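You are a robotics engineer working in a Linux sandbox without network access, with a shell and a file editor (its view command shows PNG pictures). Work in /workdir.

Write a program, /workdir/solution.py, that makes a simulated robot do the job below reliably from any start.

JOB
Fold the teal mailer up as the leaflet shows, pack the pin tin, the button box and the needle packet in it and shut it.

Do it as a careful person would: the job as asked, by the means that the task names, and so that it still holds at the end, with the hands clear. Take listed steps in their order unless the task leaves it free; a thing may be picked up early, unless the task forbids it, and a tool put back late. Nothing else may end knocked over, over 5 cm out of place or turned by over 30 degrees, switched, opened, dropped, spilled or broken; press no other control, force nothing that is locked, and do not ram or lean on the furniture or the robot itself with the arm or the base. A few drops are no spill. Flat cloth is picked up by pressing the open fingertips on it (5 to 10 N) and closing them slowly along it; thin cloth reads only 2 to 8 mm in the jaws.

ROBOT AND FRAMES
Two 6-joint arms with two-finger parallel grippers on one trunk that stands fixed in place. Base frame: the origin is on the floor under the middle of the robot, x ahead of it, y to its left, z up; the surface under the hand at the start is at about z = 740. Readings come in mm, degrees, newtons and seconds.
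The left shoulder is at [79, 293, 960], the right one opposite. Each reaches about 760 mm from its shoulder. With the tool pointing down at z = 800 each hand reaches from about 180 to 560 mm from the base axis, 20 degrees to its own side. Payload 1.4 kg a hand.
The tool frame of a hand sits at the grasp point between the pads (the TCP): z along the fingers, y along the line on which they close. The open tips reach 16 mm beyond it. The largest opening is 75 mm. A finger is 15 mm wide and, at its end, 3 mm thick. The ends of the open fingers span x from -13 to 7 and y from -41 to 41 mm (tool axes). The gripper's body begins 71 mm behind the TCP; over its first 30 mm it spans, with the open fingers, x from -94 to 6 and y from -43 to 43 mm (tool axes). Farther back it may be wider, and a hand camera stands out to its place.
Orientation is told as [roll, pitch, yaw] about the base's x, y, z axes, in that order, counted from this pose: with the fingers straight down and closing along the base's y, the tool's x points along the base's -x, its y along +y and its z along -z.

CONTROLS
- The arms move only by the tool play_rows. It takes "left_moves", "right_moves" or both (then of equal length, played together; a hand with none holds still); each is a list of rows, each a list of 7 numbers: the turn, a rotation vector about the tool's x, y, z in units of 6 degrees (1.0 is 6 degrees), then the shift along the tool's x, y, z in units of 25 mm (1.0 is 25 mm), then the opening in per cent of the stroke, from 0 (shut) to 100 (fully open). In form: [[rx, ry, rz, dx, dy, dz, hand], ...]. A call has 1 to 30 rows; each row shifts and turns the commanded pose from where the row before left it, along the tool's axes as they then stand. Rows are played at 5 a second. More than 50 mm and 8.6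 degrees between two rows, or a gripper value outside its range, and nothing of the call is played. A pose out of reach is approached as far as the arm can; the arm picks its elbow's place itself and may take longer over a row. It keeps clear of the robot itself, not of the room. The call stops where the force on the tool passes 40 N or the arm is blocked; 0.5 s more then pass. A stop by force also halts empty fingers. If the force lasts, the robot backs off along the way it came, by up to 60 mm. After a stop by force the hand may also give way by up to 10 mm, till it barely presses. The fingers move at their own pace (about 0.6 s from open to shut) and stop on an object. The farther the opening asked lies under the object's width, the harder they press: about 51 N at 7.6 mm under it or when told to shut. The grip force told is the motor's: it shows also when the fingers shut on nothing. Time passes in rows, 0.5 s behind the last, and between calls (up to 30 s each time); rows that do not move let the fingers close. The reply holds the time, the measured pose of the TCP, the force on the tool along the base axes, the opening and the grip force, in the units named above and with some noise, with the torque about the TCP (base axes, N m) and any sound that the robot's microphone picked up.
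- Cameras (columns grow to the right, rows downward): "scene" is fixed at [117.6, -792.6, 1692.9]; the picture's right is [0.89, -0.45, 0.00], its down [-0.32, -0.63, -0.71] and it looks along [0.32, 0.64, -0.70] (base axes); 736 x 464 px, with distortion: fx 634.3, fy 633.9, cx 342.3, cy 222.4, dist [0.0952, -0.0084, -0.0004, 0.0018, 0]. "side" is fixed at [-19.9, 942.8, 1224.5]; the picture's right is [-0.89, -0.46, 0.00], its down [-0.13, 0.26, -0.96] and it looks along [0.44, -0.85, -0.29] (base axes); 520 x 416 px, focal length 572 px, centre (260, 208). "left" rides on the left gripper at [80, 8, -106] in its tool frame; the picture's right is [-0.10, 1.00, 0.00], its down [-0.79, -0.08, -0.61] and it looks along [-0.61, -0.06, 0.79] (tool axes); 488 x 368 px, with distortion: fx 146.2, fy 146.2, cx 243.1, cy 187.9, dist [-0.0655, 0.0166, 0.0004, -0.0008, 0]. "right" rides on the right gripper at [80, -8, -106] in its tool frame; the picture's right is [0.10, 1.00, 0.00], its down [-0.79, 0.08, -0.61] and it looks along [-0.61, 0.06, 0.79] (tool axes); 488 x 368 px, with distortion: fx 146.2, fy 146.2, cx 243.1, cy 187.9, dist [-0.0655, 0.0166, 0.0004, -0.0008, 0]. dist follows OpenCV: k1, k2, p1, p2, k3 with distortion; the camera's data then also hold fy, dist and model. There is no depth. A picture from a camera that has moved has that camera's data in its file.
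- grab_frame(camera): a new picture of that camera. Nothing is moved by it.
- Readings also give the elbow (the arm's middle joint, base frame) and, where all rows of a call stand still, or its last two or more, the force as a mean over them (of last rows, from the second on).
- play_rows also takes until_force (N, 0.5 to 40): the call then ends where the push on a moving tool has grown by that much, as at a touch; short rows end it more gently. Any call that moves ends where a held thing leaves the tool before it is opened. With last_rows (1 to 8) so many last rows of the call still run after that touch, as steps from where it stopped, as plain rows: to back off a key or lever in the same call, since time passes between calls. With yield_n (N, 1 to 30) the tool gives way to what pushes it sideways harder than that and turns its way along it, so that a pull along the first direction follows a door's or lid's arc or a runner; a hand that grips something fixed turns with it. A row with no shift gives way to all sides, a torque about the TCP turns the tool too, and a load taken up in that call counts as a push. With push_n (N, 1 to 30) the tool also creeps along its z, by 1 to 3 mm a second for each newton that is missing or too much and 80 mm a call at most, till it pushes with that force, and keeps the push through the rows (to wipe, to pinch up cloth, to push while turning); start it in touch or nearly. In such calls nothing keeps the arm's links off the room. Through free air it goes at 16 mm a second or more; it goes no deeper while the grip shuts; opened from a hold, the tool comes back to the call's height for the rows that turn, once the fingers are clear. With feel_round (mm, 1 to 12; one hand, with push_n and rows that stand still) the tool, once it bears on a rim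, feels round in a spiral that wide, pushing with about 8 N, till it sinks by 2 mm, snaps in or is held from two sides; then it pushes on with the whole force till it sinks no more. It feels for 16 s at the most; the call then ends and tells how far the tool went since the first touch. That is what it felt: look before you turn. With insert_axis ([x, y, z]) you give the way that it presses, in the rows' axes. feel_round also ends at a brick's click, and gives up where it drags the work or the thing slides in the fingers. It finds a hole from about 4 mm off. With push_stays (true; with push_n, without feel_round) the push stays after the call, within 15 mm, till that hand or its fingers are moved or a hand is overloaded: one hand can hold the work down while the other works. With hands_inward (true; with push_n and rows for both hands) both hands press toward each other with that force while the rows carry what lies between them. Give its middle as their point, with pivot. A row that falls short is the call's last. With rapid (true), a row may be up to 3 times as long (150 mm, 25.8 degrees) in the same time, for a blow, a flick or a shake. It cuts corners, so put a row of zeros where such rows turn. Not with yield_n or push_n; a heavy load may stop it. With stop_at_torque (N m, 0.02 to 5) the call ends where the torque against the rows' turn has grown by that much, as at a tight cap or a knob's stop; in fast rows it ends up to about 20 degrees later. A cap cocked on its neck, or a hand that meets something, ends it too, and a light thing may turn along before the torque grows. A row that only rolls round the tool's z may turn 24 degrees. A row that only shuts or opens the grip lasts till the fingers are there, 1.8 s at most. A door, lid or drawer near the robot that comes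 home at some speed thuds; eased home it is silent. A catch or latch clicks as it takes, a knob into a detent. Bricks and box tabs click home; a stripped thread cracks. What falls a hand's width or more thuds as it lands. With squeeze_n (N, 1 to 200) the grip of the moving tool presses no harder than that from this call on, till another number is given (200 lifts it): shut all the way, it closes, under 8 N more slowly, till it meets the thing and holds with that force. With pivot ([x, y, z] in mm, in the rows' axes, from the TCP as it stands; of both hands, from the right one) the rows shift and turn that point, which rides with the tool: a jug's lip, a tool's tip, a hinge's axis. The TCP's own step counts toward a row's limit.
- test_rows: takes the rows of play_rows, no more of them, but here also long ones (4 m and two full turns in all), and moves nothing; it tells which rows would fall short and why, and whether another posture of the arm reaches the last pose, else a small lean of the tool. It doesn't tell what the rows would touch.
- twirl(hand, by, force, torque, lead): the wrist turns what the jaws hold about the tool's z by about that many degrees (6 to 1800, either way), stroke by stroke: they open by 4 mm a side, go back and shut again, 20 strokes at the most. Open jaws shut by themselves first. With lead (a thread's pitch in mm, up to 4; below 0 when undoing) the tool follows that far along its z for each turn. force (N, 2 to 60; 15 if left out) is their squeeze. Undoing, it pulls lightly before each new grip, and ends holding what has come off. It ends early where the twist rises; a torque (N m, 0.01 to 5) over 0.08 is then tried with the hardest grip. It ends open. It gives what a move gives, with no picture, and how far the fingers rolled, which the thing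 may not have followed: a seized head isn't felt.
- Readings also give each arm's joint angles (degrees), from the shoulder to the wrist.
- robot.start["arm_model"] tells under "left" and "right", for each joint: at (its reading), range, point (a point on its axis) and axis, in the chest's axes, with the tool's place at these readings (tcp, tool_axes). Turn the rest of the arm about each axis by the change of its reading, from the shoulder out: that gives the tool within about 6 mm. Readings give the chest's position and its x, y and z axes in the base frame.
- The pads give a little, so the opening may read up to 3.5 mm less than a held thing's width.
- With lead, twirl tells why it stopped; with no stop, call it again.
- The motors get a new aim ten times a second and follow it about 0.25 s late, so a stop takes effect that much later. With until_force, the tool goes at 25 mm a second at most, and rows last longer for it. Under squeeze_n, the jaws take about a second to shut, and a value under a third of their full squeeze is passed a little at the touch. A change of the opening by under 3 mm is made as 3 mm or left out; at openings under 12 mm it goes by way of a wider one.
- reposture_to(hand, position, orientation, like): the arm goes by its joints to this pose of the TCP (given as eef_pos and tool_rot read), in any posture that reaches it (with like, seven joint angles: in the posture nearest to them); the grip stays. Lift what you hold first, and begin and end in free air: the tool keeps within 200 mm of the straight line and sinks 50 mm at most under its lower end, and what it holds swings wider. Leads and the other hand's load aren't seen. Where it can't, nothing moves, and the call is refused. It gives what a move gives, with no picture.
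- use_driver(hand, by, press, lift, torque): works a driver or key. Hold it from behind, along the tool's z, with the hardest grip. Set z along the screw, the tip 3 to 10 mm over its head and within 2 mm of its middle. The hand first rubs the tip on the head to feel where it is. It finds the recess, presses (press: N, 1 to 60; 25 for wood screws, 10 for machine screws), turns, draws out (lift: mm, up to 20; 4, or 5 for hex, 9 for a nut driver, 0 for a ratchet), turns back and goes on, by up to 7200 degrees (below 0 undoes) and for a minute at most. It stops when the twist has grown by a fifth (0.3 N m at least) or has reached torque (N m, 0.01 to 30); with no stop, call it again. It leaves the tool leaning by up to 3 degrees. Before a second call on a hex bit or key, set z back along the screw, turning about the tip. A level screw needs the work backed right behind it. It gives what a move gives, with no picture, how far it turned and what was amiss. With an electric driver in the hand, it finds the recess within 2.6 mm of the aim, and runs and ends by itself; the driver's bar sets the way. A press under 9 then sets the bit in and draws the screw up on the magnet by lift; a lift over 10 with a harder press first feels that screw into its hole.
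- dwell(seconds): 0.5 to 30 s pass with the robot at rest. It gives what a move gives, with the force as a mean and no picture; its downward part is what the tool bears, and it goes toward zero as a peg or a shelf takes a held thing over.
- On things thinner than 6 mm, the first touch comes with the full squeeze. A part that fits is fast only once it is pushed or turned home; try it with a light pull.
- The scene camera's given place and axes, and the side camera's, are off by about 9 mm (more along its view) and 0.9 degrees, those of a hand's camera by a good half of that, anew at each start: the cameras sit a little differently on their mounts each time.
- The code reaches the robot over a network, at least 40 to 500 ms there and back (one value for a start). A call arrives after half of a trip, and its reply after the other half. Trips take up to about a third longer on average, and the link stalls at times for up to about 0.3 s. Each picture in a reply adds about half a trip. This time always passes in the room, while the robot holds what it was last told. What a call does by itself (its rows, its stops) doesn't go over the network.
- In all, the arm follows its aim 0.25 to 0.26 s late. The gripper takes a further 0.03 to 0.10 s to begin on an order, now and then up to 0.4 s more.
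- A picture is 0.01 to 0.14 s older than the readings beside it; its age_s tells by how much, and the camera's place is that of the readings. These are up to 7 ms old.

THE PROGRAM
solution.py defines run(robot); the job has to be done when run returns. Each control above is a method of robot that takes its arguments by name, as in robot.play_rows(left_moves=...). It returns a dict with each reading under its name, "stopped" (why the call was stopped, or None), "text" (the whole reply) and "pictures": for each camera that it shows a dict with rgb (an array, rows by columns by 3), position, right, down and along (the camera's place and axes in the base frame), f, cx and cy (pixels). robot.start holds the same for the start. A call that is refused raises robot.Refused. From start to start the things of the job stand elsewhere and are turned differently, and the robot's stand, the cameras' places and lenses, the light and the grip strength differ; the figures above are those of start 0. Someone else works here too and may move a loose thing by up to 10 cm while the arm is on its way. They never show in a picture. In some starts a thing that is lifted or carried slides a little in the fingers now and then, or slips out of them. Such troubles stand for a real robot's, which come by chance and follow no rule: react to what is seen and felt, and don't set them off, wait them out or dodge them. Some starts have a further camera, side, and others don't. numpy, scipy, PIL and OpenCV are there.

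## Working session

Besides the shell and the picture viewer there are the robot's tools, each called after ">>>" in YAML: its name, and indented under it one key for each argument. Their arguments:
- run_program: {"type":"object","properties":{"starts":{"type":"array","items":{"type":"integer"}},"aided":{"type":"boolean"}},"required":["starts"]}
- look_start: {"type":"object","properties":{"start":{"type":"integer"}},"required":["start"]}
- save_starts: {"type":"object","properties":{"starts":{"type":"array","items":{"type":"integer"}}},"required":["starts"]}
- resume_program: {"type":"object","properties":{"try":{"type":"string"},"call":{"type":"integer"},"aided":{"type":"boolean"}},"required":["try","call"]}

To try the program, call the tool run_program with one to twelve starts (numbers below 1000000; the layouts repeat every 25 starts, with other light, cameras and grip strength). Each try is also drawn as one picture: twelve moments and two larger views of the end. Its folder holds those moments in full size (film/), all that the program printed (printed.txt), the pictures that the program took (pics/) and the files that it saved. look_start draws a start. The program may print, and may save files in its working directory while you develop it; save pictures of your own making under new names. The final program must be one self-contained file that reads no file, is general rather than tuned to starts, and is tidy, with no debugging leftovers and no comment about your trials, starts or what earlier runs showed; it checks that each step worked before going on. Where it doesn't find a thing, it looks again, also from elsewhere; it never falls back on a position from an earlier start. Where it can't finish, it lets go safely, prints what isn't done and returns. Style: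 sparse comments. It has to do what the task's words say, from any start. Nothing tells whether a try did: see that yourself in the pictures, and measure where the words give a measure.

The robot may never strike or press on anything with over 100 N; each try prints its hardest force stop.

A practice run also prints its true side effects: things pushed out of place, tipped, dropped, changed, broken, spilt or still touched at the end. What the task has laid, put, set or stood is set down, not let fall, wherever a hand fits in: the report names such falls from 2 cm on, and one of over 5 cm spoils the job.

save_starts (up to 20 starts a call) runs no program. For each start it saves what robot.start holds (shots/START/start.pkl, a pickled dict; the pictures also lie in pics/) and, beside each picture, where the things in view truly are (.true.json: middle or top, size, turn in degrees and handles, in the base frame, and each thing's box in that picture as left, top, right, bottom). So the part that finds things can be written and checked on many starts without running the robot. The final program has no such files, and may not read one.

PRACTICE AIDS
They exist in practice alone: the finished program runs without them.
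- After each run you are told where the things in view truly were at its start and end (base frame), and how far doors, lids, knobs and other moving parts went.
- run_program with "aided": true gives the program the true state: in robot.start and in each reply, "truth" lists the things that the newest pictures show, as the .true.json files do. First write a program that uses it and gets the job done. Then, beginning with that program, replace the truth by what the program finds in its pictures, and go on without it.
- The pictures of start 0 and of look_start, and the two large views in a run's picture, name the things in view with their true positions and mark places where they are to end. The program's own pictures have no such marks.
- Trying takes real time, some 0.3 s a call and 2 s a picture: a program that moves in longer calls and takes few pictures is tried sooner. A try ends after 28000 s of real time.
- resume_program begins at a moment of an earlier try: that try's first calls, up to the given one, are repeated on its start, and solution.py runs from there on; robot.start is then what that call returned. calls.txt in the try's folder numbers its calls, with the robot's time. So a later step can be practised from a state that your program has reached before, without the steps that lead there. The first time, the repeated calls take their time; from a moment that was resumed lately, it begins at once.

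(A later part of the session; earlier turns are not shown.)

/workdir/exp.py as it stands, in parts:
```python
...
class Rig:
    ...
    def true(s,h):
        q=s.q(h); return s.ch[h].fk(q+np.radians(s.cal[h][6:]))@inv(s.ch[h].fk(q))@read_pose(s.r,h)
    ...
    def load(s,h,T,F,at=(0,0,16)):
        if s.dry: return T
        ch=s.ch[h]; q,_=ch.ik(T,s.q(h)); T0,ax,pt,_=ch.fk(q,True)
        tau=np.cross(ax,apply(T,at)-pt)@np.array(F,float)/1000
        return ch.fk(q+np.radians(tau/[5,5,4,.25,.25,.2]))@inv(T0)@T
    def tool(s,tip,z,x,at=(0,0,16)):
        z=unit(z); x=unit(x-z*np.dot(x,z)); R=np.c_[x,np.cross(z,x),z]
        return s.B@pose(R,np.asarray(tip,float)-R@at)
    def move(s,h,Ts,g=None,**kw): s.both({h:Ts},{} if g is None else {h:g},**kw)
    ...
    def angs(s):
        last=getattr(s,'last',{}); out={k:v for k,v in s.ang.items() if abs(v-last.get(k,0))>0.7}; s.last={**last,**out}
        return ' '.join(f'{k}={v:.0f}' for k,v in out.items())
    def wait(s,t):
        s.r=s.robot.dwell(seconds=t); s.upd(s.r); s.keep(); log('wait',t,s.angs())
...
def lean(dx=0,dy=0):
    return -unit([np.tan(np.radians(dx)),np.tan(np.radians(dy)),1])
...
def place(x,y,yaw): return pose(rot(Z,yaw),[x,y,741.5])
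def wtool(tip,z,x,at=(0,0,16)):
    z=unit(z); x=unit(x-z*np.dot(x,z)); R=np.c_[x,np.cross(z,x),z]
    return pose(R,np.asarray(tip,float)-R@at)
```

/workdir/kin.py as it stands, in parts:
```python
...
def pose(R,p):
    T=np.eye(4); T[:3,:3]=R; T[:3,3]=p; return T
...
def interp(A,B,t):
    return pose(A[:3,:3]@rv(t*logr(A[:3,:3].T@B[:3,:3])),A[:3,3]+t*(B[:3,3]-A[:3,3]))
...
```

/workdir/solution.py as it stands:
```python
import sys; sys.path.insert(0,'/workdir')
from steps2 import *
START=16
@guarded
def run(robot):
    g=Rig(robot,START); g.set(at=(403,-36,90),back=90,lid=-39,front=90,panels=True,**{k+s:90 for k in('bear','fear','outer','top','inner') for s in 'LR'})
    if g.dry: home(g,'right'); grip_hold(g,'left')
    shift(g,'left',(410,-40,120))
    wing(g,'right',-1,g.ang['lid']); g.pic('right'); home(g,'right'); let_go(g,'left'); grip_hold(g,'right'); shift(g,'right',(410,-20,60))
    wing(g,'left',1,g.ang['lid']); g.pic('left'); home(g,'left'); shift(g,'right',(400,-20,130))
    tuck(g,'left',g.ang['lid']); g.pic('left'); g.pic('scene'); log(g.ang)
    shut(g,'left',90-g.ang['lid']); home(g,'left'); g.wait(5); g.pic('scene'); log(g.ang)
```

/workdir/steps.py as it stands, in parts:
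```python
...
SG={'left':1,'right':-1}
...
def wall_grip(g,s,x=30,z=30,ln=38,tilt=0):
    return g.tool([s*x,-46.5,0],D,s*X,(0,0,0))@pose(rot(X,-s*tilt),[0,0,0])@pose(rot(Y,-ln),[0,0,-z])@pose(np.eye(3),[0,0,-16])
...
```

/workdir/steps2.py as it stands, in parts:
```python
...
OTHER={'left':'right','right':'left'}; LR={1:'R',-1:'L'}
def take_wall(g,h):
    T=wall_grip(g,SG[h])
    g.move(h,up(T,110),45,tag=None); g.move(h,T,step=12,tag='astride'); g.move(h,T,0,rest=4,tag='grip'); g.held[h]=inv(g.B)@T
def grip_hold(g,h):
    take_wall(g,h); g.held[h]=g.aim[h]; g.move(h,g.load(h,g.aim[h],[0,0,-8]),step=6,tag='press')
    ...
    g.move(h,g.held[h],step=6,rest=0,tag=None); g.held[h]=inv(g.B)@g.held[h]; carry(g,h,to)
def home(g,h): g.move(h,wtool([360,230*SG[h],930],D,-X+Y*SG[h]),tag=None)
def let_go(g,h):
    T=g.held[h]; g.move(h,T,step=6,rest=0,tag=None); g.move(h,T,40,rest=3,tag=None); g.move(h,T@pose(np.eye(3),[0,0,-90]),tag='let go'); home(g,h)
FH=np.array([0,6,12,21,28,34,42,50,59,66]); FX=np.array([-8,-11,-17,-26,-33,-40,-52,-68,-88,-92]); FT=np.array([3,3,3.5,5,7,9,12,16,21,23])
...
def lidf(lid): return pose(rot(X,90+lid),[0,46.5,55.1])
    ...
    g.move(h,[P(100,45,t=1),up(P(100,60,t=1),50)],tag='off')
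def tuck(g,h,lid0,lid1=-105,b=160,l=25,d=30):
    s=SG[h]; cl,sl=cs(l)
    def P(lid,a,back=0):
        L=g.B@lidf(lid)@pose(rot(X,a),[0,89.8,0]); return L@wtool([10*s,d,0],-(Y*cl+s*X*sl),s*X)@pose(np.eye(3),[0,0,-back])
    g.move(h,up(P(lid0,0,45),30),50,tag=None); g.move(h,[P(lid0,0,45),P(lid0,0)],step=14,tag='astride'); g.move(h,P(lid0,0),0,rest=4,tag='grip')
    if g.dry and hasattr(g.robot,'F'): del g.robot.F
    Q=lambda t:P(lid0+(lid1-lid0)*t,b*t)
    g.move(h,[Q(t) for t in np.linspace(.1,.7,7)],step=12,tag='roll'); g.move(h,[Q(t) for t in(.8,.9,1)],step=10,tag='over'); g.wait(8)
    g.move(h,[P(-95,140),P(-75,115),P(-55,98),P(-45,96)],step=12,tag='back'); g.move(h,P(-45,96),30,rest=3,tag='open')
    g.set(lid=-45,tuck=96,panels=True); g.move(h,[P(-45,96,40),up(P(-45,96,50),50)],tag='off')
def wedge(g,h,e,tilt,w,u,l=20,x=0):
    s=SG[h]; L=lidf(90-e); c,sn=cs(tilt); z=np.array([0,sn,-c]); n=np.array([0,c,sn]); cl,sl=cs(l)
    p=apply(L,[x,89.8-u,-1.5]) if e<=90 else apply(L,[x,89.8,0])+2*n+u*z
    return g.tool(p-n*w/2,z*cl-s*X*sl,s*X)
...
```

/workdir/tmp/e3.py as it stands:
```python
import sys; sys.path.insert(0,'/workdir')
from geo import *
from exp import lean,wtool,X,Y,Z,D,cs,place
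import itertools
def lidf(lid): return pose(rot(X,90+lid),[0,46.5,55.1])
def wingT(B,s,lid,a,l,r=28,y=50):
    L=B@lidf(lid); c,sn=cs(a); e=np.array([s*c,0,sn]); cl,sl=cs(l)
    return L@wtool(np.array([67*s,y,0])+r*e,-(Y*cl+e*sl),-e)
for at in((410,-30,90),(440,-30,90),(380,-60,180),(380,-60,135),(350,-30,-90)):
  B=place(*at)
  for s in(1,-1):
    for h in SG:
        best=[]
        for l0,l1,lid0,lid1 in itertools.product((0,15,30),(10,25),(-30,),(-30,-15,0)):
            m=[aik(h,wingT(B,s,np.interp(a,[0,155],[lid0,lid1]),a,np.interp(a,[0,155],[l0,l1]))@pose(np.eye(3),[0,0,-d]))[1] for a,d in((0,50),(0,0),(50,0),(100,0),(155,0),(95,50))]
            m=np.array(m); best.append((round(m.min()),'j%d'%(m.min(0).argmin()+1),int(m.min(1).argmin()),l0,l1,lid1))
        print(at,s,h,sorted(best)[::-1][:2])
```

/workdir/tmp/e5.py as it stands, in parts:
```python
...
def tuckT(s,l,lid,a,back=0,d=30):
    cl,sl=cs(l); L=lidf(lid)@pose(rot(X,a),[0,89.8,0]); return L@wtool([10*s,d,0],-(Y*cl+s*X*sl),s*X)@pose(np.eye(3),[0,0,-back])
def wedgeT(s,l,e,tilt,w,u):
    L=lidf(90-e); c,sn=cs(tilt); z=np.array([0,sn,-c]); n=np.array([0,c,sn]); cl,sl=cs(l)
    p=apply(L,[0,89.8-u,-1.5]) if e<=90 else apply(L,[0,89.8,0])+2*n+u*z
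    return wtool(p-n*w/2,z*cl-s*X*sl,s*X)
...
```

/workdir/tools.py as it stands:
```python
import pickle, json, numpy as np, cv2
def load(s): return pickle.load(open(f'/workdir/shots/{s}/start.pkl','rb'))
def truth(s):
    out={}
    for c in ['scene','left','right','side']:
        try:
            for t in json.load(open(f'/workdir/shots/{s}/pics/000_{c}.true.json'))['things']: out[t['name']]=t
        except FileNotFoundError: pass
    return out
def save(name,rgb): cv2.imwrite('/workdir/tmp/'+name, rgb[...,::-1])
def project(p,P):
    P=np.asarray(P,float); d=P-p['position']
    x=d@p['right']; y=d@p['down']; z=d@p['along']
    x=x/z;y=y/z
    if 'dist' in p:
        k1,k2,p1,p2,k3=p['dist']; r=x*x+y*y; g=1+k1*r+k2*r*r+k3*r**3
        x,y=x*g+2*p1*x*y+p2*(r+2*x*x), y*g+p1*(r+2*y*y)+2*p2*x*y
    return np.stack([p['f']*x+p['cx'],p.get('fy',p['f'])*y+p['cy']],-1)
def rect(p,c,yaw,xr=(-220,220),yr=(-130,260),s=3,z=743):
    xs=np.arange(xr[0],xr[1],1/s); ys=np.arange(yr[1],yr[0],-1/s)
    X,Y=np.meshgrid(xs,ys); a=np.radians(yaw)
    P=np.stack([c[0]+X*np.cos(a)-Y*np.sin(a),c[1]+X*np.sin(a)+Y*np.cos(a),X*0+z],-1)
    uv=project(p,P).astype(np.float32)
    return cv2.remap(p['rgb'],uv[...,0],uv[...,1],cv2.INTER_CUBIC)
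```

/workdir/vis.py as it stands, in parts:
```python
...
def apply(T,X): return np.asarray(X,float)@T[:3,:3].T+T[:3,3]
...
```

```bash
cd /workdir; cat > tmp/e6.py <<'E'
exec(open('/workdir/tmp/e5.py').read().split('out=[]')[0])
out=[]; h='left'; o='right'; s=1
for yaw,x,y in itertools.product(range(95,135,10),(370,400,430),(-60,-20,20)):
  B=place(x,y,yaw); sh=pose(np.eye(3),[15,0,0])
  for l in (22,30,38):
        W=[(sh@tuckT(s,l,*v),5) for v in((-39,0,50),(-60,60),(-85,110),(-105,160),(-45,96,50))]+[(wedgeT(s,l,135,0,72,-30),72),(wedgeT(s,l,80,0,72,22),72)]
        M=np.array([aik(h,B@T)[1] for T in [t for t,_ in W]+[wedgeT(s,l,20,35,32,25)]]); m=M.min()
        if m<10: continue
        for hx,ln in((35,48),(40,55)):
            H=wtool([-hx,-46.5,0],D,-X,(0,0,0))@pose(rot(Y,-ln),[0,0,-30])@pose(np.eye(3),[0,0,-16])
            mh=min(aik(o,B@H)[1].min(),aik(o,B@H@pose(np.eye(3),[0,0,-60]))[1].min())
            A=[arm(h,B@T,w)[::2] for T,w in W]; HS=arm(o,B@H,3)[::2]
            G=[gap(a,HS)[0] for a in A]; gp=min(G)
            out.append((round(min(m,mh,gp)),round(m),int(M.min(1).argmin()),round(mh),round(gp),int(np.argmin(G)),yaw,x,y,l,hx,ln))
for o in sorted(out)[::-1][:14]: print(o)
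E
time python3 tmp/e6.py
```

```text
(23, 25, 3, 23, 34, 6, 105, 370, -20, 38, 40, 55)
(20, 20, 4, 21, 34, 6, 105, 400, -20, 38, 40, 55)
(19, 19, 4, 32, 34, 6, 105, 370, 20, 38, 40, 55)
(18, 26, 3, 23, 18, 6, 115, 370, 20, 38, 35, 48)
(18, 26, 3, 21, 18, 6, 105, 370, -60, 38, 35, 48)
(18, 26, 3, 18, 18, 6, 115, 400, 20, 38, 35, 48)
(18, 25, 3, 29, 18, 6, 105, 370, -20, 38, 35, 48)
(18, 25, 3, 20, 18, 6, 105, 400, -60, 38, 35, 48)
(18, 20, 4, 27, 18, 6, 105, 400, -20, 38, 35, 48)
(18, 19, 4, 37, 18, 6, 105, 370, 20, 38, 35, 48)
(16, 29, 3, 16, 16, 6, 115, 370, -20, 30, 35, 48)
(16, 28, 3, 16, 18, 6, 115, 370, -20, 38, 35, 48)
(16, 27, 4, 23, 16, 6, 115, 370, 20, 30, 35, 48)
(16, 27, 4, 16, 31, 6, 115, 370, 20, 30, 40, 55)
real	0m1.601s
user	0m1.546s
sys	0m0.237s
```

```bash
cd /workdir; python3 - <<'E'
s=open('steps2.py').read()
s=s.replace("T=wall_grip(g,SG[h])\n    g.move(h,up(T,110),45,tag=None); g.move(h,T,step=12,tag='astride')","T=wall_grip(g,SG[h],26,35,50)\n    g.move(h,up(T,90),40,tag=None); g.move(h,T,step=12,tag='astride')")
s=s.replace("def tuck(g,h,lid0,lid1=-105,b=160,l=25,d=30)","def tuck(g,h,lid0,lid1=-105,b=160,l=36,d=28)").replace("L@wtool([10*s,d,0]","L@wtool([22*s,d,0]").replace("def wedge(g,h,e,tilt,w,u,l=20,x=0)","def wedge(g,h,e,tilt,w,u,l=33,x=15)")
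s=s.replace("g.move(h,T@pose(np.eye(3),[0,0,-90]),tag='let go'); home(g,h)","g.move(h,[up(T,30),pose(np.eye(3),g.B[:3,0]*SG[h]*70+Z*80)@T],tag='let go'); home(g,h)")
s=s.replace("def home(g,h): g.move(h,wtool([360,230*SG[h],930],D,-X+Y*SG[h]),tag=None)","def home(g,h): g.move(h,wtool([380,230*SG[h],900],lean(0,15*SG[h]),-X+Y*SG[h]),tag=None)")
open('steps2.py','w').write(s)
E
sed -i "s/shift(g,'right',(400,-20,130))/shift(g,'right',(385,-20,105))/" solution.py
python3 dry.py 16 | grep -v "^line [0-9]* [a-zA-Z]* \[.-[a-zA-Z]* 0 finger@0\]$"
```

```text
line 149 carry [l-front 0 finger@0] [l-innerR 0 finger@34] [l-topR 0 finger@42] [l-outerR 2 finger@42] [l-fearR 1 finger@34]
line 5 None [right ik -1 j4]
line 5 astride [right ik 2 j4]
line 149 carry [r-front 0 finger@0] [r-topL 0 finger@42] [r-innerL 2 finger@42] [r-outerL 2 finger@42] [r-wingL -17 motor] [r-lid 0 rail]
```

```bash
cd /workdir; sed -i "s/home(g,'right'); let_go(g,'left'); grip_hold(g,'right')/home(g,'right'); shift(g,'left',(410,-30,90)); let_go(g,'left'); grip_hold(g,'right')/" solution.py
python3 dry.py 16 | grep -v "^line [0-9]* [a-zA-Z]* \[.-[a-zA-Z]* 0 finger@0\]$" | grep -v carry
```

```text
(no output)
```

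>>> resume_program:
  try: "049_start16"
  call: 167
  aided: true

```text
start 16: the program ran to its end; ended at 588 s after 66 calls; force stops 0; side effects: parcel lid is still touched; parcel flap is still touched; picture: runs/050_start16/film.png
truly, at the start (base frame, mm): teal mailer middle [381.0, -85.0, 741.0], turned -96.0 degrees; pin tin middle [453.0, 193.0, 748.0], turned 127.0 degrees; teal mailer inside top [385.0, -85.0, 743.0], turned -96.0 degrees; button box middle [558.0, 167.0, 748.0], turned -42.0 degrees; needle packet middle [563.0, 77.0, 748.0], turned 71.0 degrees; teal mailer front wall middle [308.0, -77.0, 741.0], turned to -0.0 degrees (shut 90.0, open 0.0); teal mailer left front ear middle [319.0, 17.0, 741.0], turned to -0.0 degrees (shut 90.0, open 0.0); teal mailer right front ear middle [299.0, -172.0, 741.0], turned to -0.0 degrees (shut 90.0, open 0.0); teal mailer left outer wall middle [392.0, 21.0, 741.0], turned to -0.0 degrees (shut 90.0, open 0.0); teal mailer right outer wall middle [370.0, -190.0, 741.0], turned to -0.0 degrees (shut 90.0, open 0.0); teal mailer back wall middle [455.0, -92.0, 741.0], turned to -0.0 degrees (shut 90.0, open 0.0); teal mailer left wall top middle [395.0, 52.0, 741.0], turned to -0.0 degrees (shut 90.0, open 0.0); teal mailer right wall top middle [367.0, -221.0, 741.0], turned to -0.0 degrees (shut 90.0, open 0.0); teal mailer left back ear middle [463.0, 2.0, 741.0], turned to 0.0 degrees (shut 90.0, open 0.0); teal mailer right back ear middle [444.0, -186.0, 741.0], turned to 0.0 degrees (shut 90.0, open 0.0); teal mailer left inner wall middle [398.0, 81.0, 741.0], turned to -0.0 degrees (shut 90.0, open 0.0)
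truly, at the end (base frame, mm): teal mailer middle [537.0, -19.0, 743.0], turned 91.0 degrees; pin tin middle [453.0, 193.0, 748.0], turned 127.0 degrees; teal mailer inside top [533.0, -19.0, 744.0], turned 91.0 degrees; button box middle [558.0, 167.0, 748.0], turned -42.0 degrees; needle packet middle [590.0, 81.0, 748.0], turned 110.0 degrees; teal mailer lid middle [482.0, -20.0, 842.0], turned to -13.4 degrees (shut 90.0, open 0.0); teal mailer tuck flap middle [497.0, -21.0, 885.0], turned to 103.2 degrees (shut 90.0, open 0.0); teal mailer right lid wing middle [500.0, 51.0, 846.0], turned to 77.0 degrees (shut 90.0, open 0.0); teal mailer back wall middle [491.0, -20.0, 771.0], turned to 90.9 degrees (shut 90.0, open 0.0); teal mailer right wall top middle [536.0, 56.0, 798.0], turned to 86.6 degrees (shut 90.0, open 0.0); teal mailer left lid wing middle [502.0, -86.0, 845.0], turned to 93.7 degrees (shut 90.0, open 0.0); teal mailer right back ear middle [510.0, 56.0, 769.0], turned to 89.4 degrees (shut 90.0, open 0.0); teal mailer right inner wall middle [536.0, 52.0, 772.0], turned to 92.6 degrees (shut 90.0, open 0.0); teal mailer right outer wall middle [536.0, 60.0, 771.0], turned to 89.5 degrees (shut 90.0, open 0.0); teal mailer left wall top middle [538.0, -94.0, 797.0], turned to 80.7 degrees (shut 90.0, open 0.0); teal mailer front wall middle [583.0, -18.0, 769.0], turned to 90.5 degrees (shut 90.0, open 0.0)
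truly, parts that move: teal mailer front wall turns from 90 (shut) to 0 (open) degrees: -0 at the start, -0 to 91.4 on the way, 90.5 at the end; teal mailer left front ear turns from 90 (shut) to 0 (open) degrees: -0 at the start, -0 to 94.4 on the way, 89.4 at the end; teal mailer right front ear turns from 90 (shut) to 0 (open) degrees: -0 at the start, -0 to 92.3 on the way, 89.4 at the end; teal mailer left outer wall turns from 90 (shut) to 0 (open) degrees: -0 at the start, -0 to 90.5 on the way, 89.6 at the end; teal mailer right outer wall turns from 90 (shut) to 0 (open) degrees: -0 at the start, -0 to 90.1 on the way, 89.5 at the end; teal mailer back wall turns from 90 (shut) to 0 (open) degrees: -0 at the start, -0 to 91.4 on the way, 90.9 at the end; teal mailer left wall top turns from 90 (shut) to 0 (open) degrees: -0 at the start, -0 to 99.3 on the way, 80.7 at the end; teal mailer right wall top turns from 90 (shut) to 0 (open) degrees: -0 at the start, -0 to 88.1 on the way, 86.6 at the end
```

```bash
cd /workdir; ./lg 1 110
```

```text
== 050_start16 233 587.7 s pl
state from dir/runs/049_start16/state.pkl
427 carry l 33,-42,30 d -3,-3,1 F -1,-2,2 w2.5/60 front=91 lid=-39 fearR=89 back=89 fearL=89 outerR=90 bearL=90 topR=87 outerL=90 bearR=89 innerR=92 innerL=99 topL=80 417,-38,119,0
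429 press l 51,-35,15 d -20,-10,14 F -2,-3,11 w2.5/60 417,-37,120,0
435 astride r -96,78,94 d -0,2,-0 F 0,1,1 w41.3/0 
437 grip r -96,78,94 d -0,3,-1 F -1,1,0 w2.0/55 lid=-38 
441 roll r -62,56,112 d 0,-1,2 F -0,-0,3 w2.0/56 lid=-40 wingL=100 back=90 
444 over r -39,71,100 d 0,-1,2 F 0,2,6 w2.0/56 tuck=-16 lid=-42 wingL=158 back=91 417,-37,121,0
wait 8 
455 back r -62,56,112 d -1,-1,2 F 1,2,4 w2.0/55 tuck=-5 wingL=100 418,-37,121,0
457 open r -62,56,112 d -1,-1,0 F 1,1,-1 w22.0/0 wingL=94 
459 off r -58,76,218 d -1,-1,-2 F 0,-1,-1 w22.0/0 back=91 
467 carry l 32,-47,30 d -1,-1,1 F 0,2,2 w2.5/60 405,-30,89,0
469 press l 44,-36,17 d -14,-9,11 F 2,1,10 w2.5/60 406,-30,89,0
474 let go l 102,-46,110 d 2,0,-2 F 0,0,-1 w29.5/0 
482 astride r -26,-46,35 d -1,1,2 F -0,0,1 w30.0/0 
484 grip r -27,-47,35 d -1,1,2 F 0,0,1 w2.5/60 406,-29,89,1
486 press r -39,-38,20 d 10,-7,14 F -1,1,12 w2.5/60 
491 carry r -32,-40,35 d 3,-4,4 F 1,-1,1 w2.5/59 418,-19,60,1
493 press r -52,-32,16 d 21,-13,20 F 0,-0,10 w2.5/60 417,-19,60,1
499 astride l 96,80,93 d -1,3,-1 F -2,1,-0 w41.5/0 
501 grip l 97,80,93 d -0,1,0 F 1,2,2 w2.0/60 lid=-43 417,-20,60,1
505 roll l 62,57,112 d -0,-0,2 F 0,2,4 w2.0/60 lid=-42 wingR=100 417,-20,60,0
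508 over l 40,70,100 d 1,-0,2 F -1,2,9 w2.0/60 tuck=-19 wingR=160 back=91 
wait 8 
519 back l 62,56,112 d 1,-0,2 F -1,-1,7 w2.0/60 tuck=-8 wingR=101 418,-20,60,0
522 open l 62,56,112 d 1,-1,3 F -0,1,0 w22.0/0 wingR=95 
524 off l 58,76,218 d 1,0,-4 F 0,1,-1 w22.0/0 
532 carry r -26,-42,35 d -0,-3,2 F -1,2,1 w2.5/60 back=91 385,-24,104,0
533 press r -37,-35,22 d 9,-8,14 F -0,-2,11 w2.5/60 385,-24,105,0
540 astride l 22,125,143 d 3,2,-2 F 1,0,-0 w37.1/0 384,-24,105,0
542 grip l 22,125,143 d 2,0,-2 F 3,1,2 w2.0/60 tuck=2 lid=-45 
545 roll l 23,124,86 d 1,-0,-1 F 2,1,2 w2.0/60 tuck=112 front=90 lid=-86 back=88 384,-25,105,0
547 over l 22,110,48 d 2,2,3 F 1,-0,4 w2.0/60 tuck=158 lid=-100 wingR=71 back=87 
wait 8 
559 back l 21,88,136 d 1,0,-1 F 2,3,-0 w2.0/60 tuck=97 lid=-46 wingR=77 back=90 384,-24,105,0
561 open l 22,88,136 d 1,-0,-1 F -1,1,0 w23.0/0 tuck=94 lid=-48 
563 off l 51,57,212 d 1,0,-3 F -0,-0,-1 w23.0/0 
{'tuck': 94.5, 'front': 90.3, 'lid': -48.5, 'fearR': 89.4, 'wingL': 93.7, 'wingR': 76.7, 'back': 89.7, 'fearL': 89.4, 'outerR': 89.5, 'bearL': 89.4, 'topR': 86.7, 'outerL': 89.6, 'bearR': 89.3, 'innerR': 92.5, 'innerL': 98.6, 'topL': 80.6}
568 astride l 15,86,87 d 2,2,-2 F 1,1,0 
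571 sweep l 15,0,122 d 0,4,-2 F 2,2,0 lid=2 
 
577 let go r -88,-29,115 d 0,1,0 F -0,-1,-1 w30.6/0 lid=-11 back=91 403,-24,97,0
583 sweep l 18,-4,91 d -7,13,15 F 5,-1,16 lid=5 436,-24,94,0
 
585 bend l 14,48,96 d -1,2,-4 F -0,-2,0 w44.9/59 tuck=98 lid=-12 500,-20,92,0
 
 STOP None['left hand out of reach, approached as far as the arm can: row 7 (row 7: joint 4 at its end (1 is at the shoulder); short by 8.0 mm and 1.0 degrees)']
588 enter l 15,10,69 d -1,44,22 F 0,-1,1 w44.7/59 tuck=103 lid=-13 537,-19,91,1
```

```bash
cd /workdir
python3 - <<'E'
s=open('steps2.py').read()
a=s.index("def tuck(")
s=s[:a]+'''def tuck(g,h,lid0,lid1=-95,b=145,l=33,d=28,x=12):
    s=SG[h]; cl,sl=cs(l)
    def P(lid,a,back=0):
        L=g.B@lidf(lid)@pose(rot(X,a),[0,89.8,0]); return L@wtool([x*s,d,0],-(Y*cl+s*X*sl),s*X)@pose(np.eye(3),[0,0,-back])
    g.move(h,up(P(lid0,0,45),30),50,tag=None); g.move(h,[P(lid0,0,45),P(lid0,0)],step=14,tag='astride'); g.move(h,P(lid0,0),0,rest=4,tag='grip')
    if g.dry and hasattr(g.robot,'F'): del g.robot.F
    Q=lambda t:P(lid0+(lid1-lid0)*t,b*t)
    g.move(h,[Q(t) for t in np.linspace(.1,1,10)],step=12,tag='roll'); g.set(lid=lid1,tuck=b,panels=True); g.wait(8); 
    if g.dry: g.move(h,Q(1),tag='check'); del g.robot.F
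    g.move(h,[P(-75,115),P(-55,95),P(-40,88)],step=12,tag='back'); g.move(h,P(-40,88),30,rest=3,tag='open')
    g.set(lid=-42,tuck=87,panels=True); g.move(h,[P(-40,88,40),up(P(-40,88,50),50)],tag='off')
def wedge(g,h,e,gam,w,u=26,back=0,l=30,x=10):
    s=SG[h]; L=lidf(90-e); c,sn=cs(e+gam); z=np.array([0,c,-sn]); n=np.array([0,sn,c]); cl,sl=cs(l)
    p=apply(L,[x,89.8-u,-1.5])
    return g.tool(p-n*w/2,z*cl-s*X*sl,s*X)@pose(np.eye(3),[0,0,-back])
def shut(g,h,e0):
    o=OTHER[h]; W=lambda *a,**k:wedge(g,h,*a,**k)
    def note(): g.pic(h); log('   ',g.angs())
    g.move(h,up(W(e0+7,-7,72,back=45),30),96,tag=None); g.move(h,[W(e0+7,-7,72,back=45),W(e0+7,-7,72)],step=14,tag='astride')
    if g.dry and hasattr(g.robot,'F'): del g.robot.F
    g.move(h,[W(e,e0-e,72) for e in np.linspace(e0,92,4)],step=12,tag='sweep'); note()
    Q=[(e0-92,42),(32,31),(20,20)]
    g.move(h,[W(92,a,w) for a,w in Q],[w/.75 for a,w in Q],step=8,rest=2,tag='bend'); note()
    g.move(h,W(92,6,7),0,step=8,rest=6,squeeze_n=25,tag='pinch'); note()
    g.set(lid=-2,tuck=170,panels=True); let_go(g,o)
    if g.dry: del g.robot.F
    g.move(h,[W(e,6,7) for e in(80,65,50,35,22)],step=10,tag='lower'); note()
    Q=[(20,20),(33,31),(45,42),(58,55)]
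    g.move(h,[W(22,a,w) for a,w in Q],[w/.75 for a,w in Q],step=8,squeeze_n=200,tag='open'); note()
    g.move(h,[W(e,a,55) for e,a in((14,70),(7,82),(0,88))],step=6,tag='down'); note()
    g.move(h,g.load(h,g.aim[h],[0,0,-10]),step=4,rest=3,tag='press'); note()
    g.move(h,up(g.aim[h],90),step=10,tag='up'); note()
'''
open('steps2.py','w').write(s)
E
cat > solution.py <<'E'
import sys; sys.path.insert(0,'/workdir')
from steps2 import *
START=16
@guarded
def run(robot):
    g=Rig(robot,START); g.set(at=(385,-24,105),back=90,lid=-39,front=90,wingL=94,wingR=94,panels=True,**{k+s:90 for k in('bear','fear','outer','top','inner') for s in 'LR'})
    if g.dry: home(g,'left'); grip_hold(g,'right')
    tuck(g,'left',g.ang['lid']); g.pic('left'); log(g.ang)
    shut(g,'left',90-g.ang['lid']); home(g,'left'); g.wait(5); g.pic('scene'); log(g.ang)
E
python3 dry.py 16 | grep -v "^line [0-9]* [a-zA-Z]* \[.-[a-zA-Z]* 0 finger@0\]$" | grep -v carry; grep -n " 53[2-4]\.[0-9] s" runs/050_start16/calls.txt
```

```text
line 98 lower [left ik -37 j3]
line 100 open [left ik -26 j3]
209:209 533.3 s play_rows
```

```bash
cd /workdir; python3 - <<'E'
s=open('steps2.py').read()
s=s.replace("""    g.move(h,[W(e,6,7) for e in(80,65,50,35,22)]""","""    B0=g.B.copy(); T=inv(B0)@W(92,6,7); g.move(h,[interp(B0,place(*to),t)@T for t in np.linspace(.1,1,10)],step=12,tag='carry'); g.set(at=to)
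    g.move(h,[W(e,6,7) for e in(80,65,50,35,22)]""").replace("def shut(g,h,e0):","def shut(g,h,e0,to=(385,-40,155)):")
open('steps2.py','w').write(s)
E
python3 dry.py 16 | grep -v "^line [0-9]* [a-zA-Z]* \[.-[a-zA-Z]* 0 finger@0\]$"
```

```text
(no output)
```

>>> resume_program:
  try: "050_start16"
  call: 209
  aided: true

```text
start 16: the program ran to its end; ended at 614 s after 35 calls; force stops 0; side effects: none; picture: runs/051_start16/film.png
truly, at the start (base frame, mm): teal mailer middle [381.0, -85.0, 741.0], turned -96.0 degrees; pin tin middle [453.0, 193.0, 748.0], turned 127.0 degrees; teal mailer inside top [385.0, -85.0, 743.0], turned -96.0 degrees; button box middle [558.0, 167.0, 748.0], turned -42.0 degrees; needle packet middle [563.0, 77.0, 748.0], turned 71.0 degrees; teal mailer front wall middle [308.0, -77.0, 741.0], turned to -0.0 degrees (shut 90.0, open 0.0); teal mailer left front ear middle [319.0, 17.0, 741.0], turned to -0.0 degrees (shut 90.0, open 0.0); teal mailer right front ear middle [299.0, -172.0, 741.0], turned to -0.0 degrees (shut 90.0, open 0.0); teal mailer left outer wall middle [392.0, 21.0, 741.0], turned to -0.0 degrees (shut 90.0, open 0.0); teal mailer right outer wall middle [370.0, -190.0, 741.0], turned to -0.0 degrees (shut 90.0, open 0.0); teal mailer back wall middle [455.0, -92.0, 741.0], turned to -0.0 degrees (shut 90.0, open 0.0); teal mailer left wall top middle [395.0, 52.0, 741.0], turned to -0.0 degrees (shut 90.0, open 0.0); teal mailer right wall top middle [367.0, -221.0, 741.0], turned to -0.0 degrees (shut 90.0, open 0.0); teal mailer left back ear middle [463.0, 2.0, 741.0], turned to 0.0 degrees (shut 90.0, open 0.0); teal mailer right back ear middle [444.0, -186.0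, 741.0], turned to 0.0 degrees (shut 90.0, open 0.0); teal mailer left inner wall middle [398.0, 81.0, 741.0], turned to -0.0 degrees (shut 90.0, open 0.0)
truly, at the end (base frame, mm): teal mailer middle [367.0, -19.0, 741.0], turned 150.0 degrees; pin tin middle [453.0, 193.0, 748.0], turned 127.0 degrees; teal mailer inside top [365.0, -22.0, 743.0], turned 150.0 degrees; button box middle [558.0, 167.0, 748.0], turned -42.0 degrees; needle packet middle [563.0, 77.0, 748.0], turned 71.0 degrees; teal mailer left lid wing middle [425.0, -50.0, 808.0], turned to 93.7 degrees (shut 90.0, open 0.0); teal mailer left wall top middle [432.0, -57.0, 797.0], turned to 80.7 degrees (shut 90.0, open 0.0); teal mailer lid middle [363.0, -27.0, 824.0], turned to 51.9 degrees (shut 90.0, open 0.0); teal mailer back wall middle [344.0, -59.0, 769.0], turned to 91.2 degrees (shut 90.0, open 0.0); teal mailer left outer wall middle [435.0, -58.0, 769.0], turned to 89.6 degrees (shut 90.0, open 0.0); teal mailer left inner wall middle [429.0, -55.0, 771.0], turned to 98.5 degrees (shut 90.0, open 0.0); teal mailer tuck flap middle [385.0, 12.0, 828.0], turned to 103.8 degrees (shut 90.0, open 0.0); ribbon reel middle [404.0, -445.0, 778.0], turned 0.0 degrees; teal mailer right lid wing middle [312.0, 16.0, 808.0], turned to 94.9 degrees (shut 90.0, open 0.0); teal mailer right wall top middle [302.0, 19.0, 797.0], turned to 86.6 degrees (shut 90.0, open 0.0); teal mailer front wall middle [391.0, 22.0, 769.0], turned to 89.4 degrees (shut 90.0, open 0.0)
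truly, parts that move: teal mailer front wall turns from 90 (shut) to 0 (open) degrees: -0 at the start, -0 to 91.4 on the way, 89.4 at the end; teal mailer left front ear turns from 90 (shut) to 0 (open) degrees: -0 at the start, -0 to -0 on the way, -0 at the end; teal mailer right front ear turns from 90 (shut) to 0 (open) degrees: -0 at the start, -0 to -0 on the way, -0 at the end; teal mailer left outer wall turns from 90 (shut) to 0 (open) degrees: -0 at the start, -0 to 89.6 on the way, 89.6 at the end; teal mailer right outer wall turns from 90 (shut) to 0 (open) degrees: -0 at the start, -0 to 89.5 on the way, 89.5 at the end; teal mailer back wall turns from 90 (shut) to 0 (open) degrees: -0 at the start, -0 to 91.4 on the way, 91.2 at the end; teal mailer left wall top turns from 90 (shut) to 0 (open) degrees: -0 at the start, -0 to 80.7 on the way, 80.7 at the end; teal mailer right wall top turns from 90 (shut) to 0 (open) degrees: -0 at the start, -0 to 87 on the way, 86.6 at the end
```

```bash
cd /workdir; ./lg 1 110
```

```text
== 051_start16 244 613.6 s gr
state from dir/runs/050_start16/state.pkl
540 astride l 12,125,143 d 1,1,-2 F 1,1,1 w37.1/0 tuck=-8 front=90 lid=-42 fearR=89 wingL=94 wingR=95 back=90 fearL=89 outerR=90 bearL=89 topR=87 outerL=90 bearR=89 innerR=92 innerL=99 topL=80 384,-24,105,0
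542 grip l 12,125,143 d 1,0,-1 F 3,1,2 w2.0/59 tuck=2 lid=-45 
547 roll l 12,115,65 d -0,-0,1 F -1,-1,4 w2.0/60 tuck=144 lid=-93 back=88 
wait 8 
558 back l 12,83,143 d -0,-0,-1 F 2,2,-0 w2.0/60 tuck=88 lid=-41 back=90 
560 open l 12,83,143 d -1,-1,-1 F 2,1,0 w23.0/0 tuck=86 lid=-44 
562 off l 39,52,221 d -1,3,-2 F -0,-1,-1 w23.0/0 
{'tuck': 85.8, 'front': 90.3, 'lid': -44.3, 'fearR': 89.4, 'wingL': 93.7, 'wingR': 95.1, 'back': 89.8, 'fearL': 89.4, 'outerR': 89.5, 'bearL': 89.4, 'topR': 86.8, 'outerL': 89.6, 'bearR': 89.4, 'innerR': 92.4, 'innerL': 98.6, 'topL': 80.5}
568 astride l 10,71,119 d 2,1,-3 F 1,2,1 
570 sweep l 10,24,144 d -0,3,-4 F -0,2,-0 lid=-11 back=91 384,-24,105,1
 
573 bend l 10,41,123 d -3,-7,5 F 3,0,4 w18.7/1 tuck=135 lid=3 384,-24,105,0
 
576 pinch l 10,47,119 d -2,-1,4 F 3,1,12 w4.7/25 tuck=172 lid=-5 
 
582 let go r -97,-42,115 d -1,1,-0 F -0,1,-0 w30.6/0 
588 carry l 11,53,119 d -5,-3,6 F 3,-1,7 w4.8/26 lid=-6 391,-37,152,0
592 lower l 8,-19,77 d -1,-0,3 F 2,0,3 w4.7/25 lid=65 386,-41,150,0
 
595 open l 9,-41,76 d -2,4,0 F 1,-0,0 w55.1/0 tuck=106 384,-42,150,0
 
598 down l 10,-44,56 d -3,2,2 F -1,0,3 w55.1/0 tuck=103 front=89 lid=88 384,-41,150,0
 
601 press l 31,-48,41 d -22,6,11 F 0,-1,11 w55.1/0 lid=92 383,-40,150,0
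 
604 up l 7,-38,131 d -0,0,-3 F -0,-1,-0 w55.1/0 lid=52 367,-19,150,0
 
wait 5 
{'tuck': 103.8, 'front': 89.4, 'lid': 51.9, 'fearR': 89.4, 'wingL': 93.7, 'wingR': 94.9, 'back': 91.2, 'fearL': 89.4, 'outerR': 89.5, 'bearL': 89.4, 'topR': 86.6, 'outerL': 89.6, 'bearR': 89.4, 'innerR': 92.7, 'innerL': 98.5, 'topL': 80.7}
```

```bash
cd /workdir
python3 - <<'E'
s=open('steps2.py').read()
a=s.index("    g.move(h,W(92,6,7),0")
s=s[:a]+'''    shut2(g,h)
def shut2(g,h,to=(385,-40,155),gm=6,w=15):
    o=OTHER[h]; W=lambda *a,**k:wedge(g,h,*a,**k)
    def note(): g.pic(h); log('   ',g.angs())
    g.move(h,W(92,gm,w),w/.75,step=8,rest=2,tag='pinch')
    g.set(lid=-2,tuck=170,panels=True); let_go(g,o)
    if g.dry: del g.robot.F
    B0=g.B.copy(); T=inv(B0)@W(92,gm,w); g.move(h,[interp(B0,place(*to),t)@T for t in np.linspace(.1,1,10)],step=12,tag='carry'); g.set(at=to)
    g.move(h,[W(e,gm,w) for e in(80,65,50,35,22)],step=10,tag='lower')
    Q=[(20,22),(33,31),(45,42),(58,55)]
    g.move(h,[W(22,a,w) for a,w in Q],[w/.75 for a,w in Q],step=8,tag='open')
    g.move(h,[W(e,a,55) for e,a in((14,70),(7,82),(0,88))],step=6,tag='down')
    T=g.aim[h]; g.move(h,g.load(h,T,[0,0,-10]),step=4,rest=3,tag='press')
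    g.move(h,[T,up(T,70)],step=10,tag='up'); note()
'''
open('steps2.py','w').write(s)
E
cat > solution.py <<'E'
import sys; sys.path.insert(0,'/workdir')
from steps2 import *
START=16
@guarded
def run(robot):
    g=Rig(robot,START)
    shut2(g,'left'); home(g,'left'); g.wait(5); g.pic('scene'); log(g.ang)
E
grep -n " 57[2-5]\.[0-9] s" runs/051_start16/calls.txt
```

```text
223:223 573.4 s play_rows
224:224 573.6 s grab_frame
```

>>> resume_program:
  try: "051_start16"
  call: 223
  aided: true

```text
start 16: the program ran to its end; ended at 612 s after 15 calls; force stops 0; side effects: none; picture: runs/052_start16/film.png
truly, at the start (base frame, mm): teal mailer middle [381.0, -85.0, 741.0], turned -96.0 degrees; pin tin middle [453.0, 193.0, 748.0], turned 127.0 degrees; teal mailer inside top [385.0, -85.0, 743.0], turned -96.0 degrees; button box middle [558.0, 167.0, 748.0], turned -42.0 degrees; needle packet middle [563.0, 77.0, 748.0], turned 71.0 degrees; teal mailer front wall middle [308.0, -77.0, 741.0], turned to -0.0 degrees (shut 90.0, open 0.0); teal mailer left front ear middle [319.0, 17.0, 741.0], turned to -0.0 degrees (shut 90.0, open 0.0); teal mailer right front ear middle [299.0, -172.0, 741.0], turned to -0.0 degrees (shut 90.0, open 0.0); teal mailer left outer wall middle [392.0, 21.0, 741.0], turned to -0.0 degrees (shut 90.0, open 0.0); teal mailer right outer wall middle [370.0, -190.0, 741.0], turned to -0.0 degrees (shut 90.0, open 0.0); teal mailer back wall middle [455.0, -92.0, 741.0], turned to -0.0 degrees (shut 90.0, open 0.0); teal mailer left wall top middle [395.0, 52.0, 741.0], turned to -0.0 degrees (shut 90.0, open 0.0); teal mailer right wall top middle [367.0, -221.0, 741.0], turned to -0.0 degrees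 (shut 90.0, open 0.0); teal mailer left back ear middle [463.0, 2.0, 741.0], turned to 0.0 degrees (shut 90.0, open 0.0); teal mailer right back ear middle [444.0, -186.0, 741.0], turned to 0.0 degrees (shut 90.0, open 0.0); teal mailer left inner wall middle [398.0, 81.0, 741.0], turned to -0.0 degrees (shut 90.0, open 0.0)
truly, at the end (base frame, mm): teal mailer middle [384.0, -25.0, 741.0], turned 137.0 degrees; pin tin middle [453.0, 193.0, 748.0], turned 127.0 degrees; button box middle [558.0, 167.0, 748.0], turned -42.0 degrees; needle packet middle [563.0, 77.0, 748.0], turned 71.0 degrees; teal mailer left wall top middle [438.0, -77.0, 797.0], turned to 80.7 degrees (shut 90.0, open 0.0); teal mailer left lid wing middle [434.0, -68.0, 800.0], turned to 93.7 degrees (shut 90.0, open 0.0); teal mailer left outer wall middle [441.0, -79.0, 769.0], turned to 89.6 degrees (shut 90.0, open 0.0); teal mailer left inner wall middle [436.0, -74.0, 771.0], turned to 98.5 degrees (shut 90.0, open 0.0); teal mailer lid middle [380.0, -29.0, 817.0], turned to 61.4 degrees (shut 90.0, open 0.0); teal mailer back wall middle [352.0, -59.0, 769.0], turned to 91.1 degrees (shut 90.0, open 0.0); teal mailer right wall top middle [329.0, 26.0, 797.0], turned to 86.6 degrees (shut 90.0, open 0.0); teal mailer right lid wing middle [339.0, 22.0, 800.0], turned to 94.9 degrees (shut 90.0, open 0.0); ribbon reel middle [404.0, -445.0, 778.0], turned 0.0 degrees; teal mailer tuck flap middle [410.0, 3.0, 814.0], turned to 105.7 degrees (shut 90.0, open 0.0); teal mailer right outer wall middle [327.0, 29.0, 769.0], turned to 89.5 degrees (shut 90.0, open 0.0); teal mailer right inner wall middle [332.0, 24.0, 770.0], turned to 92.7 degrees (shut 90.0, open 0.0)
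truly, parts that move: teal mailer front wall turns from 90 (shut) to 0 (open) degrees: -0 at the start, -0 to 90.8 on the way, 89.3 at the end; teal mailer left front ear turns from 90 (shut) to 0 (open) degrees: -0 at the start, -0 to -0 on the way, -0 at the end; teal mailer right front ear turns from 90 (shut) to 0 (open) degrees: -0 at the start, -0 to -0 on the way, -0 at the end; teal mailer left outer wall turns from 90 (shut) to 0 (open) degrees: -0 at the start, -0 to 89.6 on the way, 89.6 at the end; teal mailer right outer wall turns from 90 (shut) to 0 (open) degrees: -0 at the start, -0 to 89.5 on the way, 89.5 at the end; teal mailer back wall turns from 90 (shut) to 0 (open) degrees: -0 at the start, -0 to 91.4 on the way, 91.1 at the end; teal mailer left wall top turns from 90 (shut) to 0 (open) degrees: -0 at the start, -0 to 80.7 on the way, 80.7 at the end; teal mailer right wall top turns from 90 (shut) to 0 (open) degrees: -0 at the start, -0 to 86.8 on the way, 86.6 at the end
```

```bash
cd /workdir; ./lg 1 110
```

```text
== 052_start16 238 611.7 s gr
state from dir/runs/051_start16/state.pkl
576 pinch l 10,43,120 d -4,-4,2 F 2,1,4 w13.4/3 tuck=155 front=90 fearR=89 wingL=94 wingR=95 back=91 fearL=89 outerR=90 bearL=89 topR=87 outerL=90 bearR=89 innerR=93 innerL=98 topL=81 384,-24,105,0
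581 let go r -97,-42,115 d 0,0,1 F 0,2,-0 w30.6/0 
587 carry l 5,43,120 d -1,-1,1 F 2,-1,2 w13.4/3 tuck=163 lid=-2 390,-45,139,0
591 lower l 4,-14,74 d 0,1,3 F -1,-1,2 w13.5/3 tuck=160 lid=62 386,-39,137,0
594 open l 5,-38,76 d -2,5,-0 F 0,0,2 w54.9/0 tuck=106 lid=64 383,-35,137,0
596 down l 7,-40,56 d -3,1,3 F 0,0,4 w54.7/0 tuck=98 front=89 lid=87 384,-30,137,0
599 press l 28,-39,41 d -23,1,12 F 0,-0,10 w54.7/0 tuck=96 lid=92 383,-28,137,0
602 up l 4,-37,126 d 1,0,-4 F -1,-0,-0 w54.7/0 tuck=106 lid=61 384,-25,137,0
 
wait 5 
{'tuck': 105.7, 'front': 89.3, 'lid': 61.4, 'fearR': 89.4, 'wingL': 93.7, 'wingR': 94.9, 'back': 91.1, 'fearL': 89.4, 'outerR': 89.5, 'bearL': 89.4, 'topR': 86.6, 'outerL': 89.6, 'bearR': 89.4, 'innerR': 92.7, 'innerL': 98.5, 'topL': 80.7}
```

View /workdir/tmp/leaf.png

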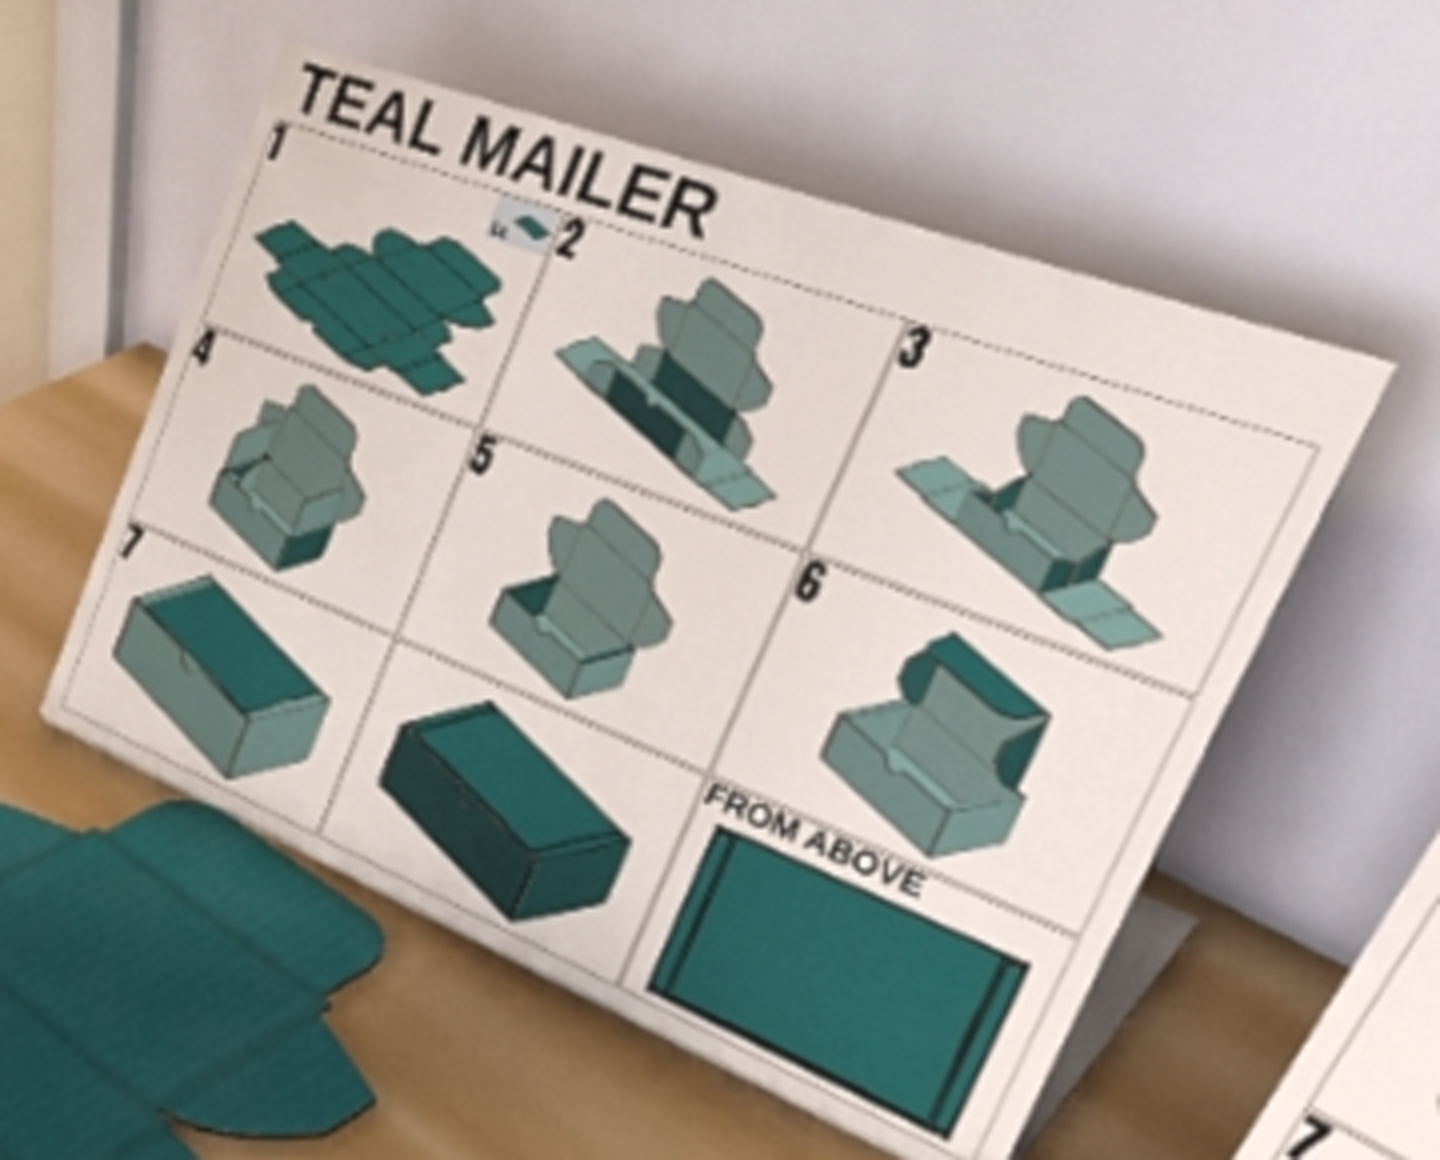

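```bash
cd /workdir; python3 - <<'E'
import json,glob
t=json.load(open(glob.glob('shots/16/pics/*scene*.true.json')[0]))
t=t if isinstance(t,list) else t.get('things',t)
for x in t:
    if any(k in x['name'] for k in('lid','tuck','inside','left wall top')) or x['name']=='teal mailer': print(x)
E
ls runs/052_start16 runs/052_start16/film
```

```text
{'name': 'teal mailer', 'centre': [381.0, -85.0, 741.0], 'size': [156.0, 93.0, 3.0], 'yaw': -96.0, 'tilt': 0, 'foot_top_z': [740.0, 743.0], 'box': [231, 278, 291, 340]}
{'name': 'teal mailer inside', 'top': [385.0, -85.0, 743.0], 'size': [112.0, 66.0], 'yaw': -96.0}
{'name': 'teal mailer left wall top', 'centre': [395.0, 52.0, 741.0], 'moves': 'turns', 'axis': [0.99, -0.1, 0.0], 'pivot': [395.0, 48.0, 741.0], 'now': -0.0, 'shut_open': [90.0, 0.0], 'box': [229, 261, 271, 269]}
runs/052_start16:
calls.txt
film
film.png
log.txt
pics
printed.txt
solution.py
state.pkl

runs/052_start16/film:
00_532s.png
01_532s.png
02_560s.png
03_560s.png
04_560s.png
05_591s.png
06_591s.png
07_612s.png
08_612s.png
09_612s.png
10_612s.png
11_612s.png
```

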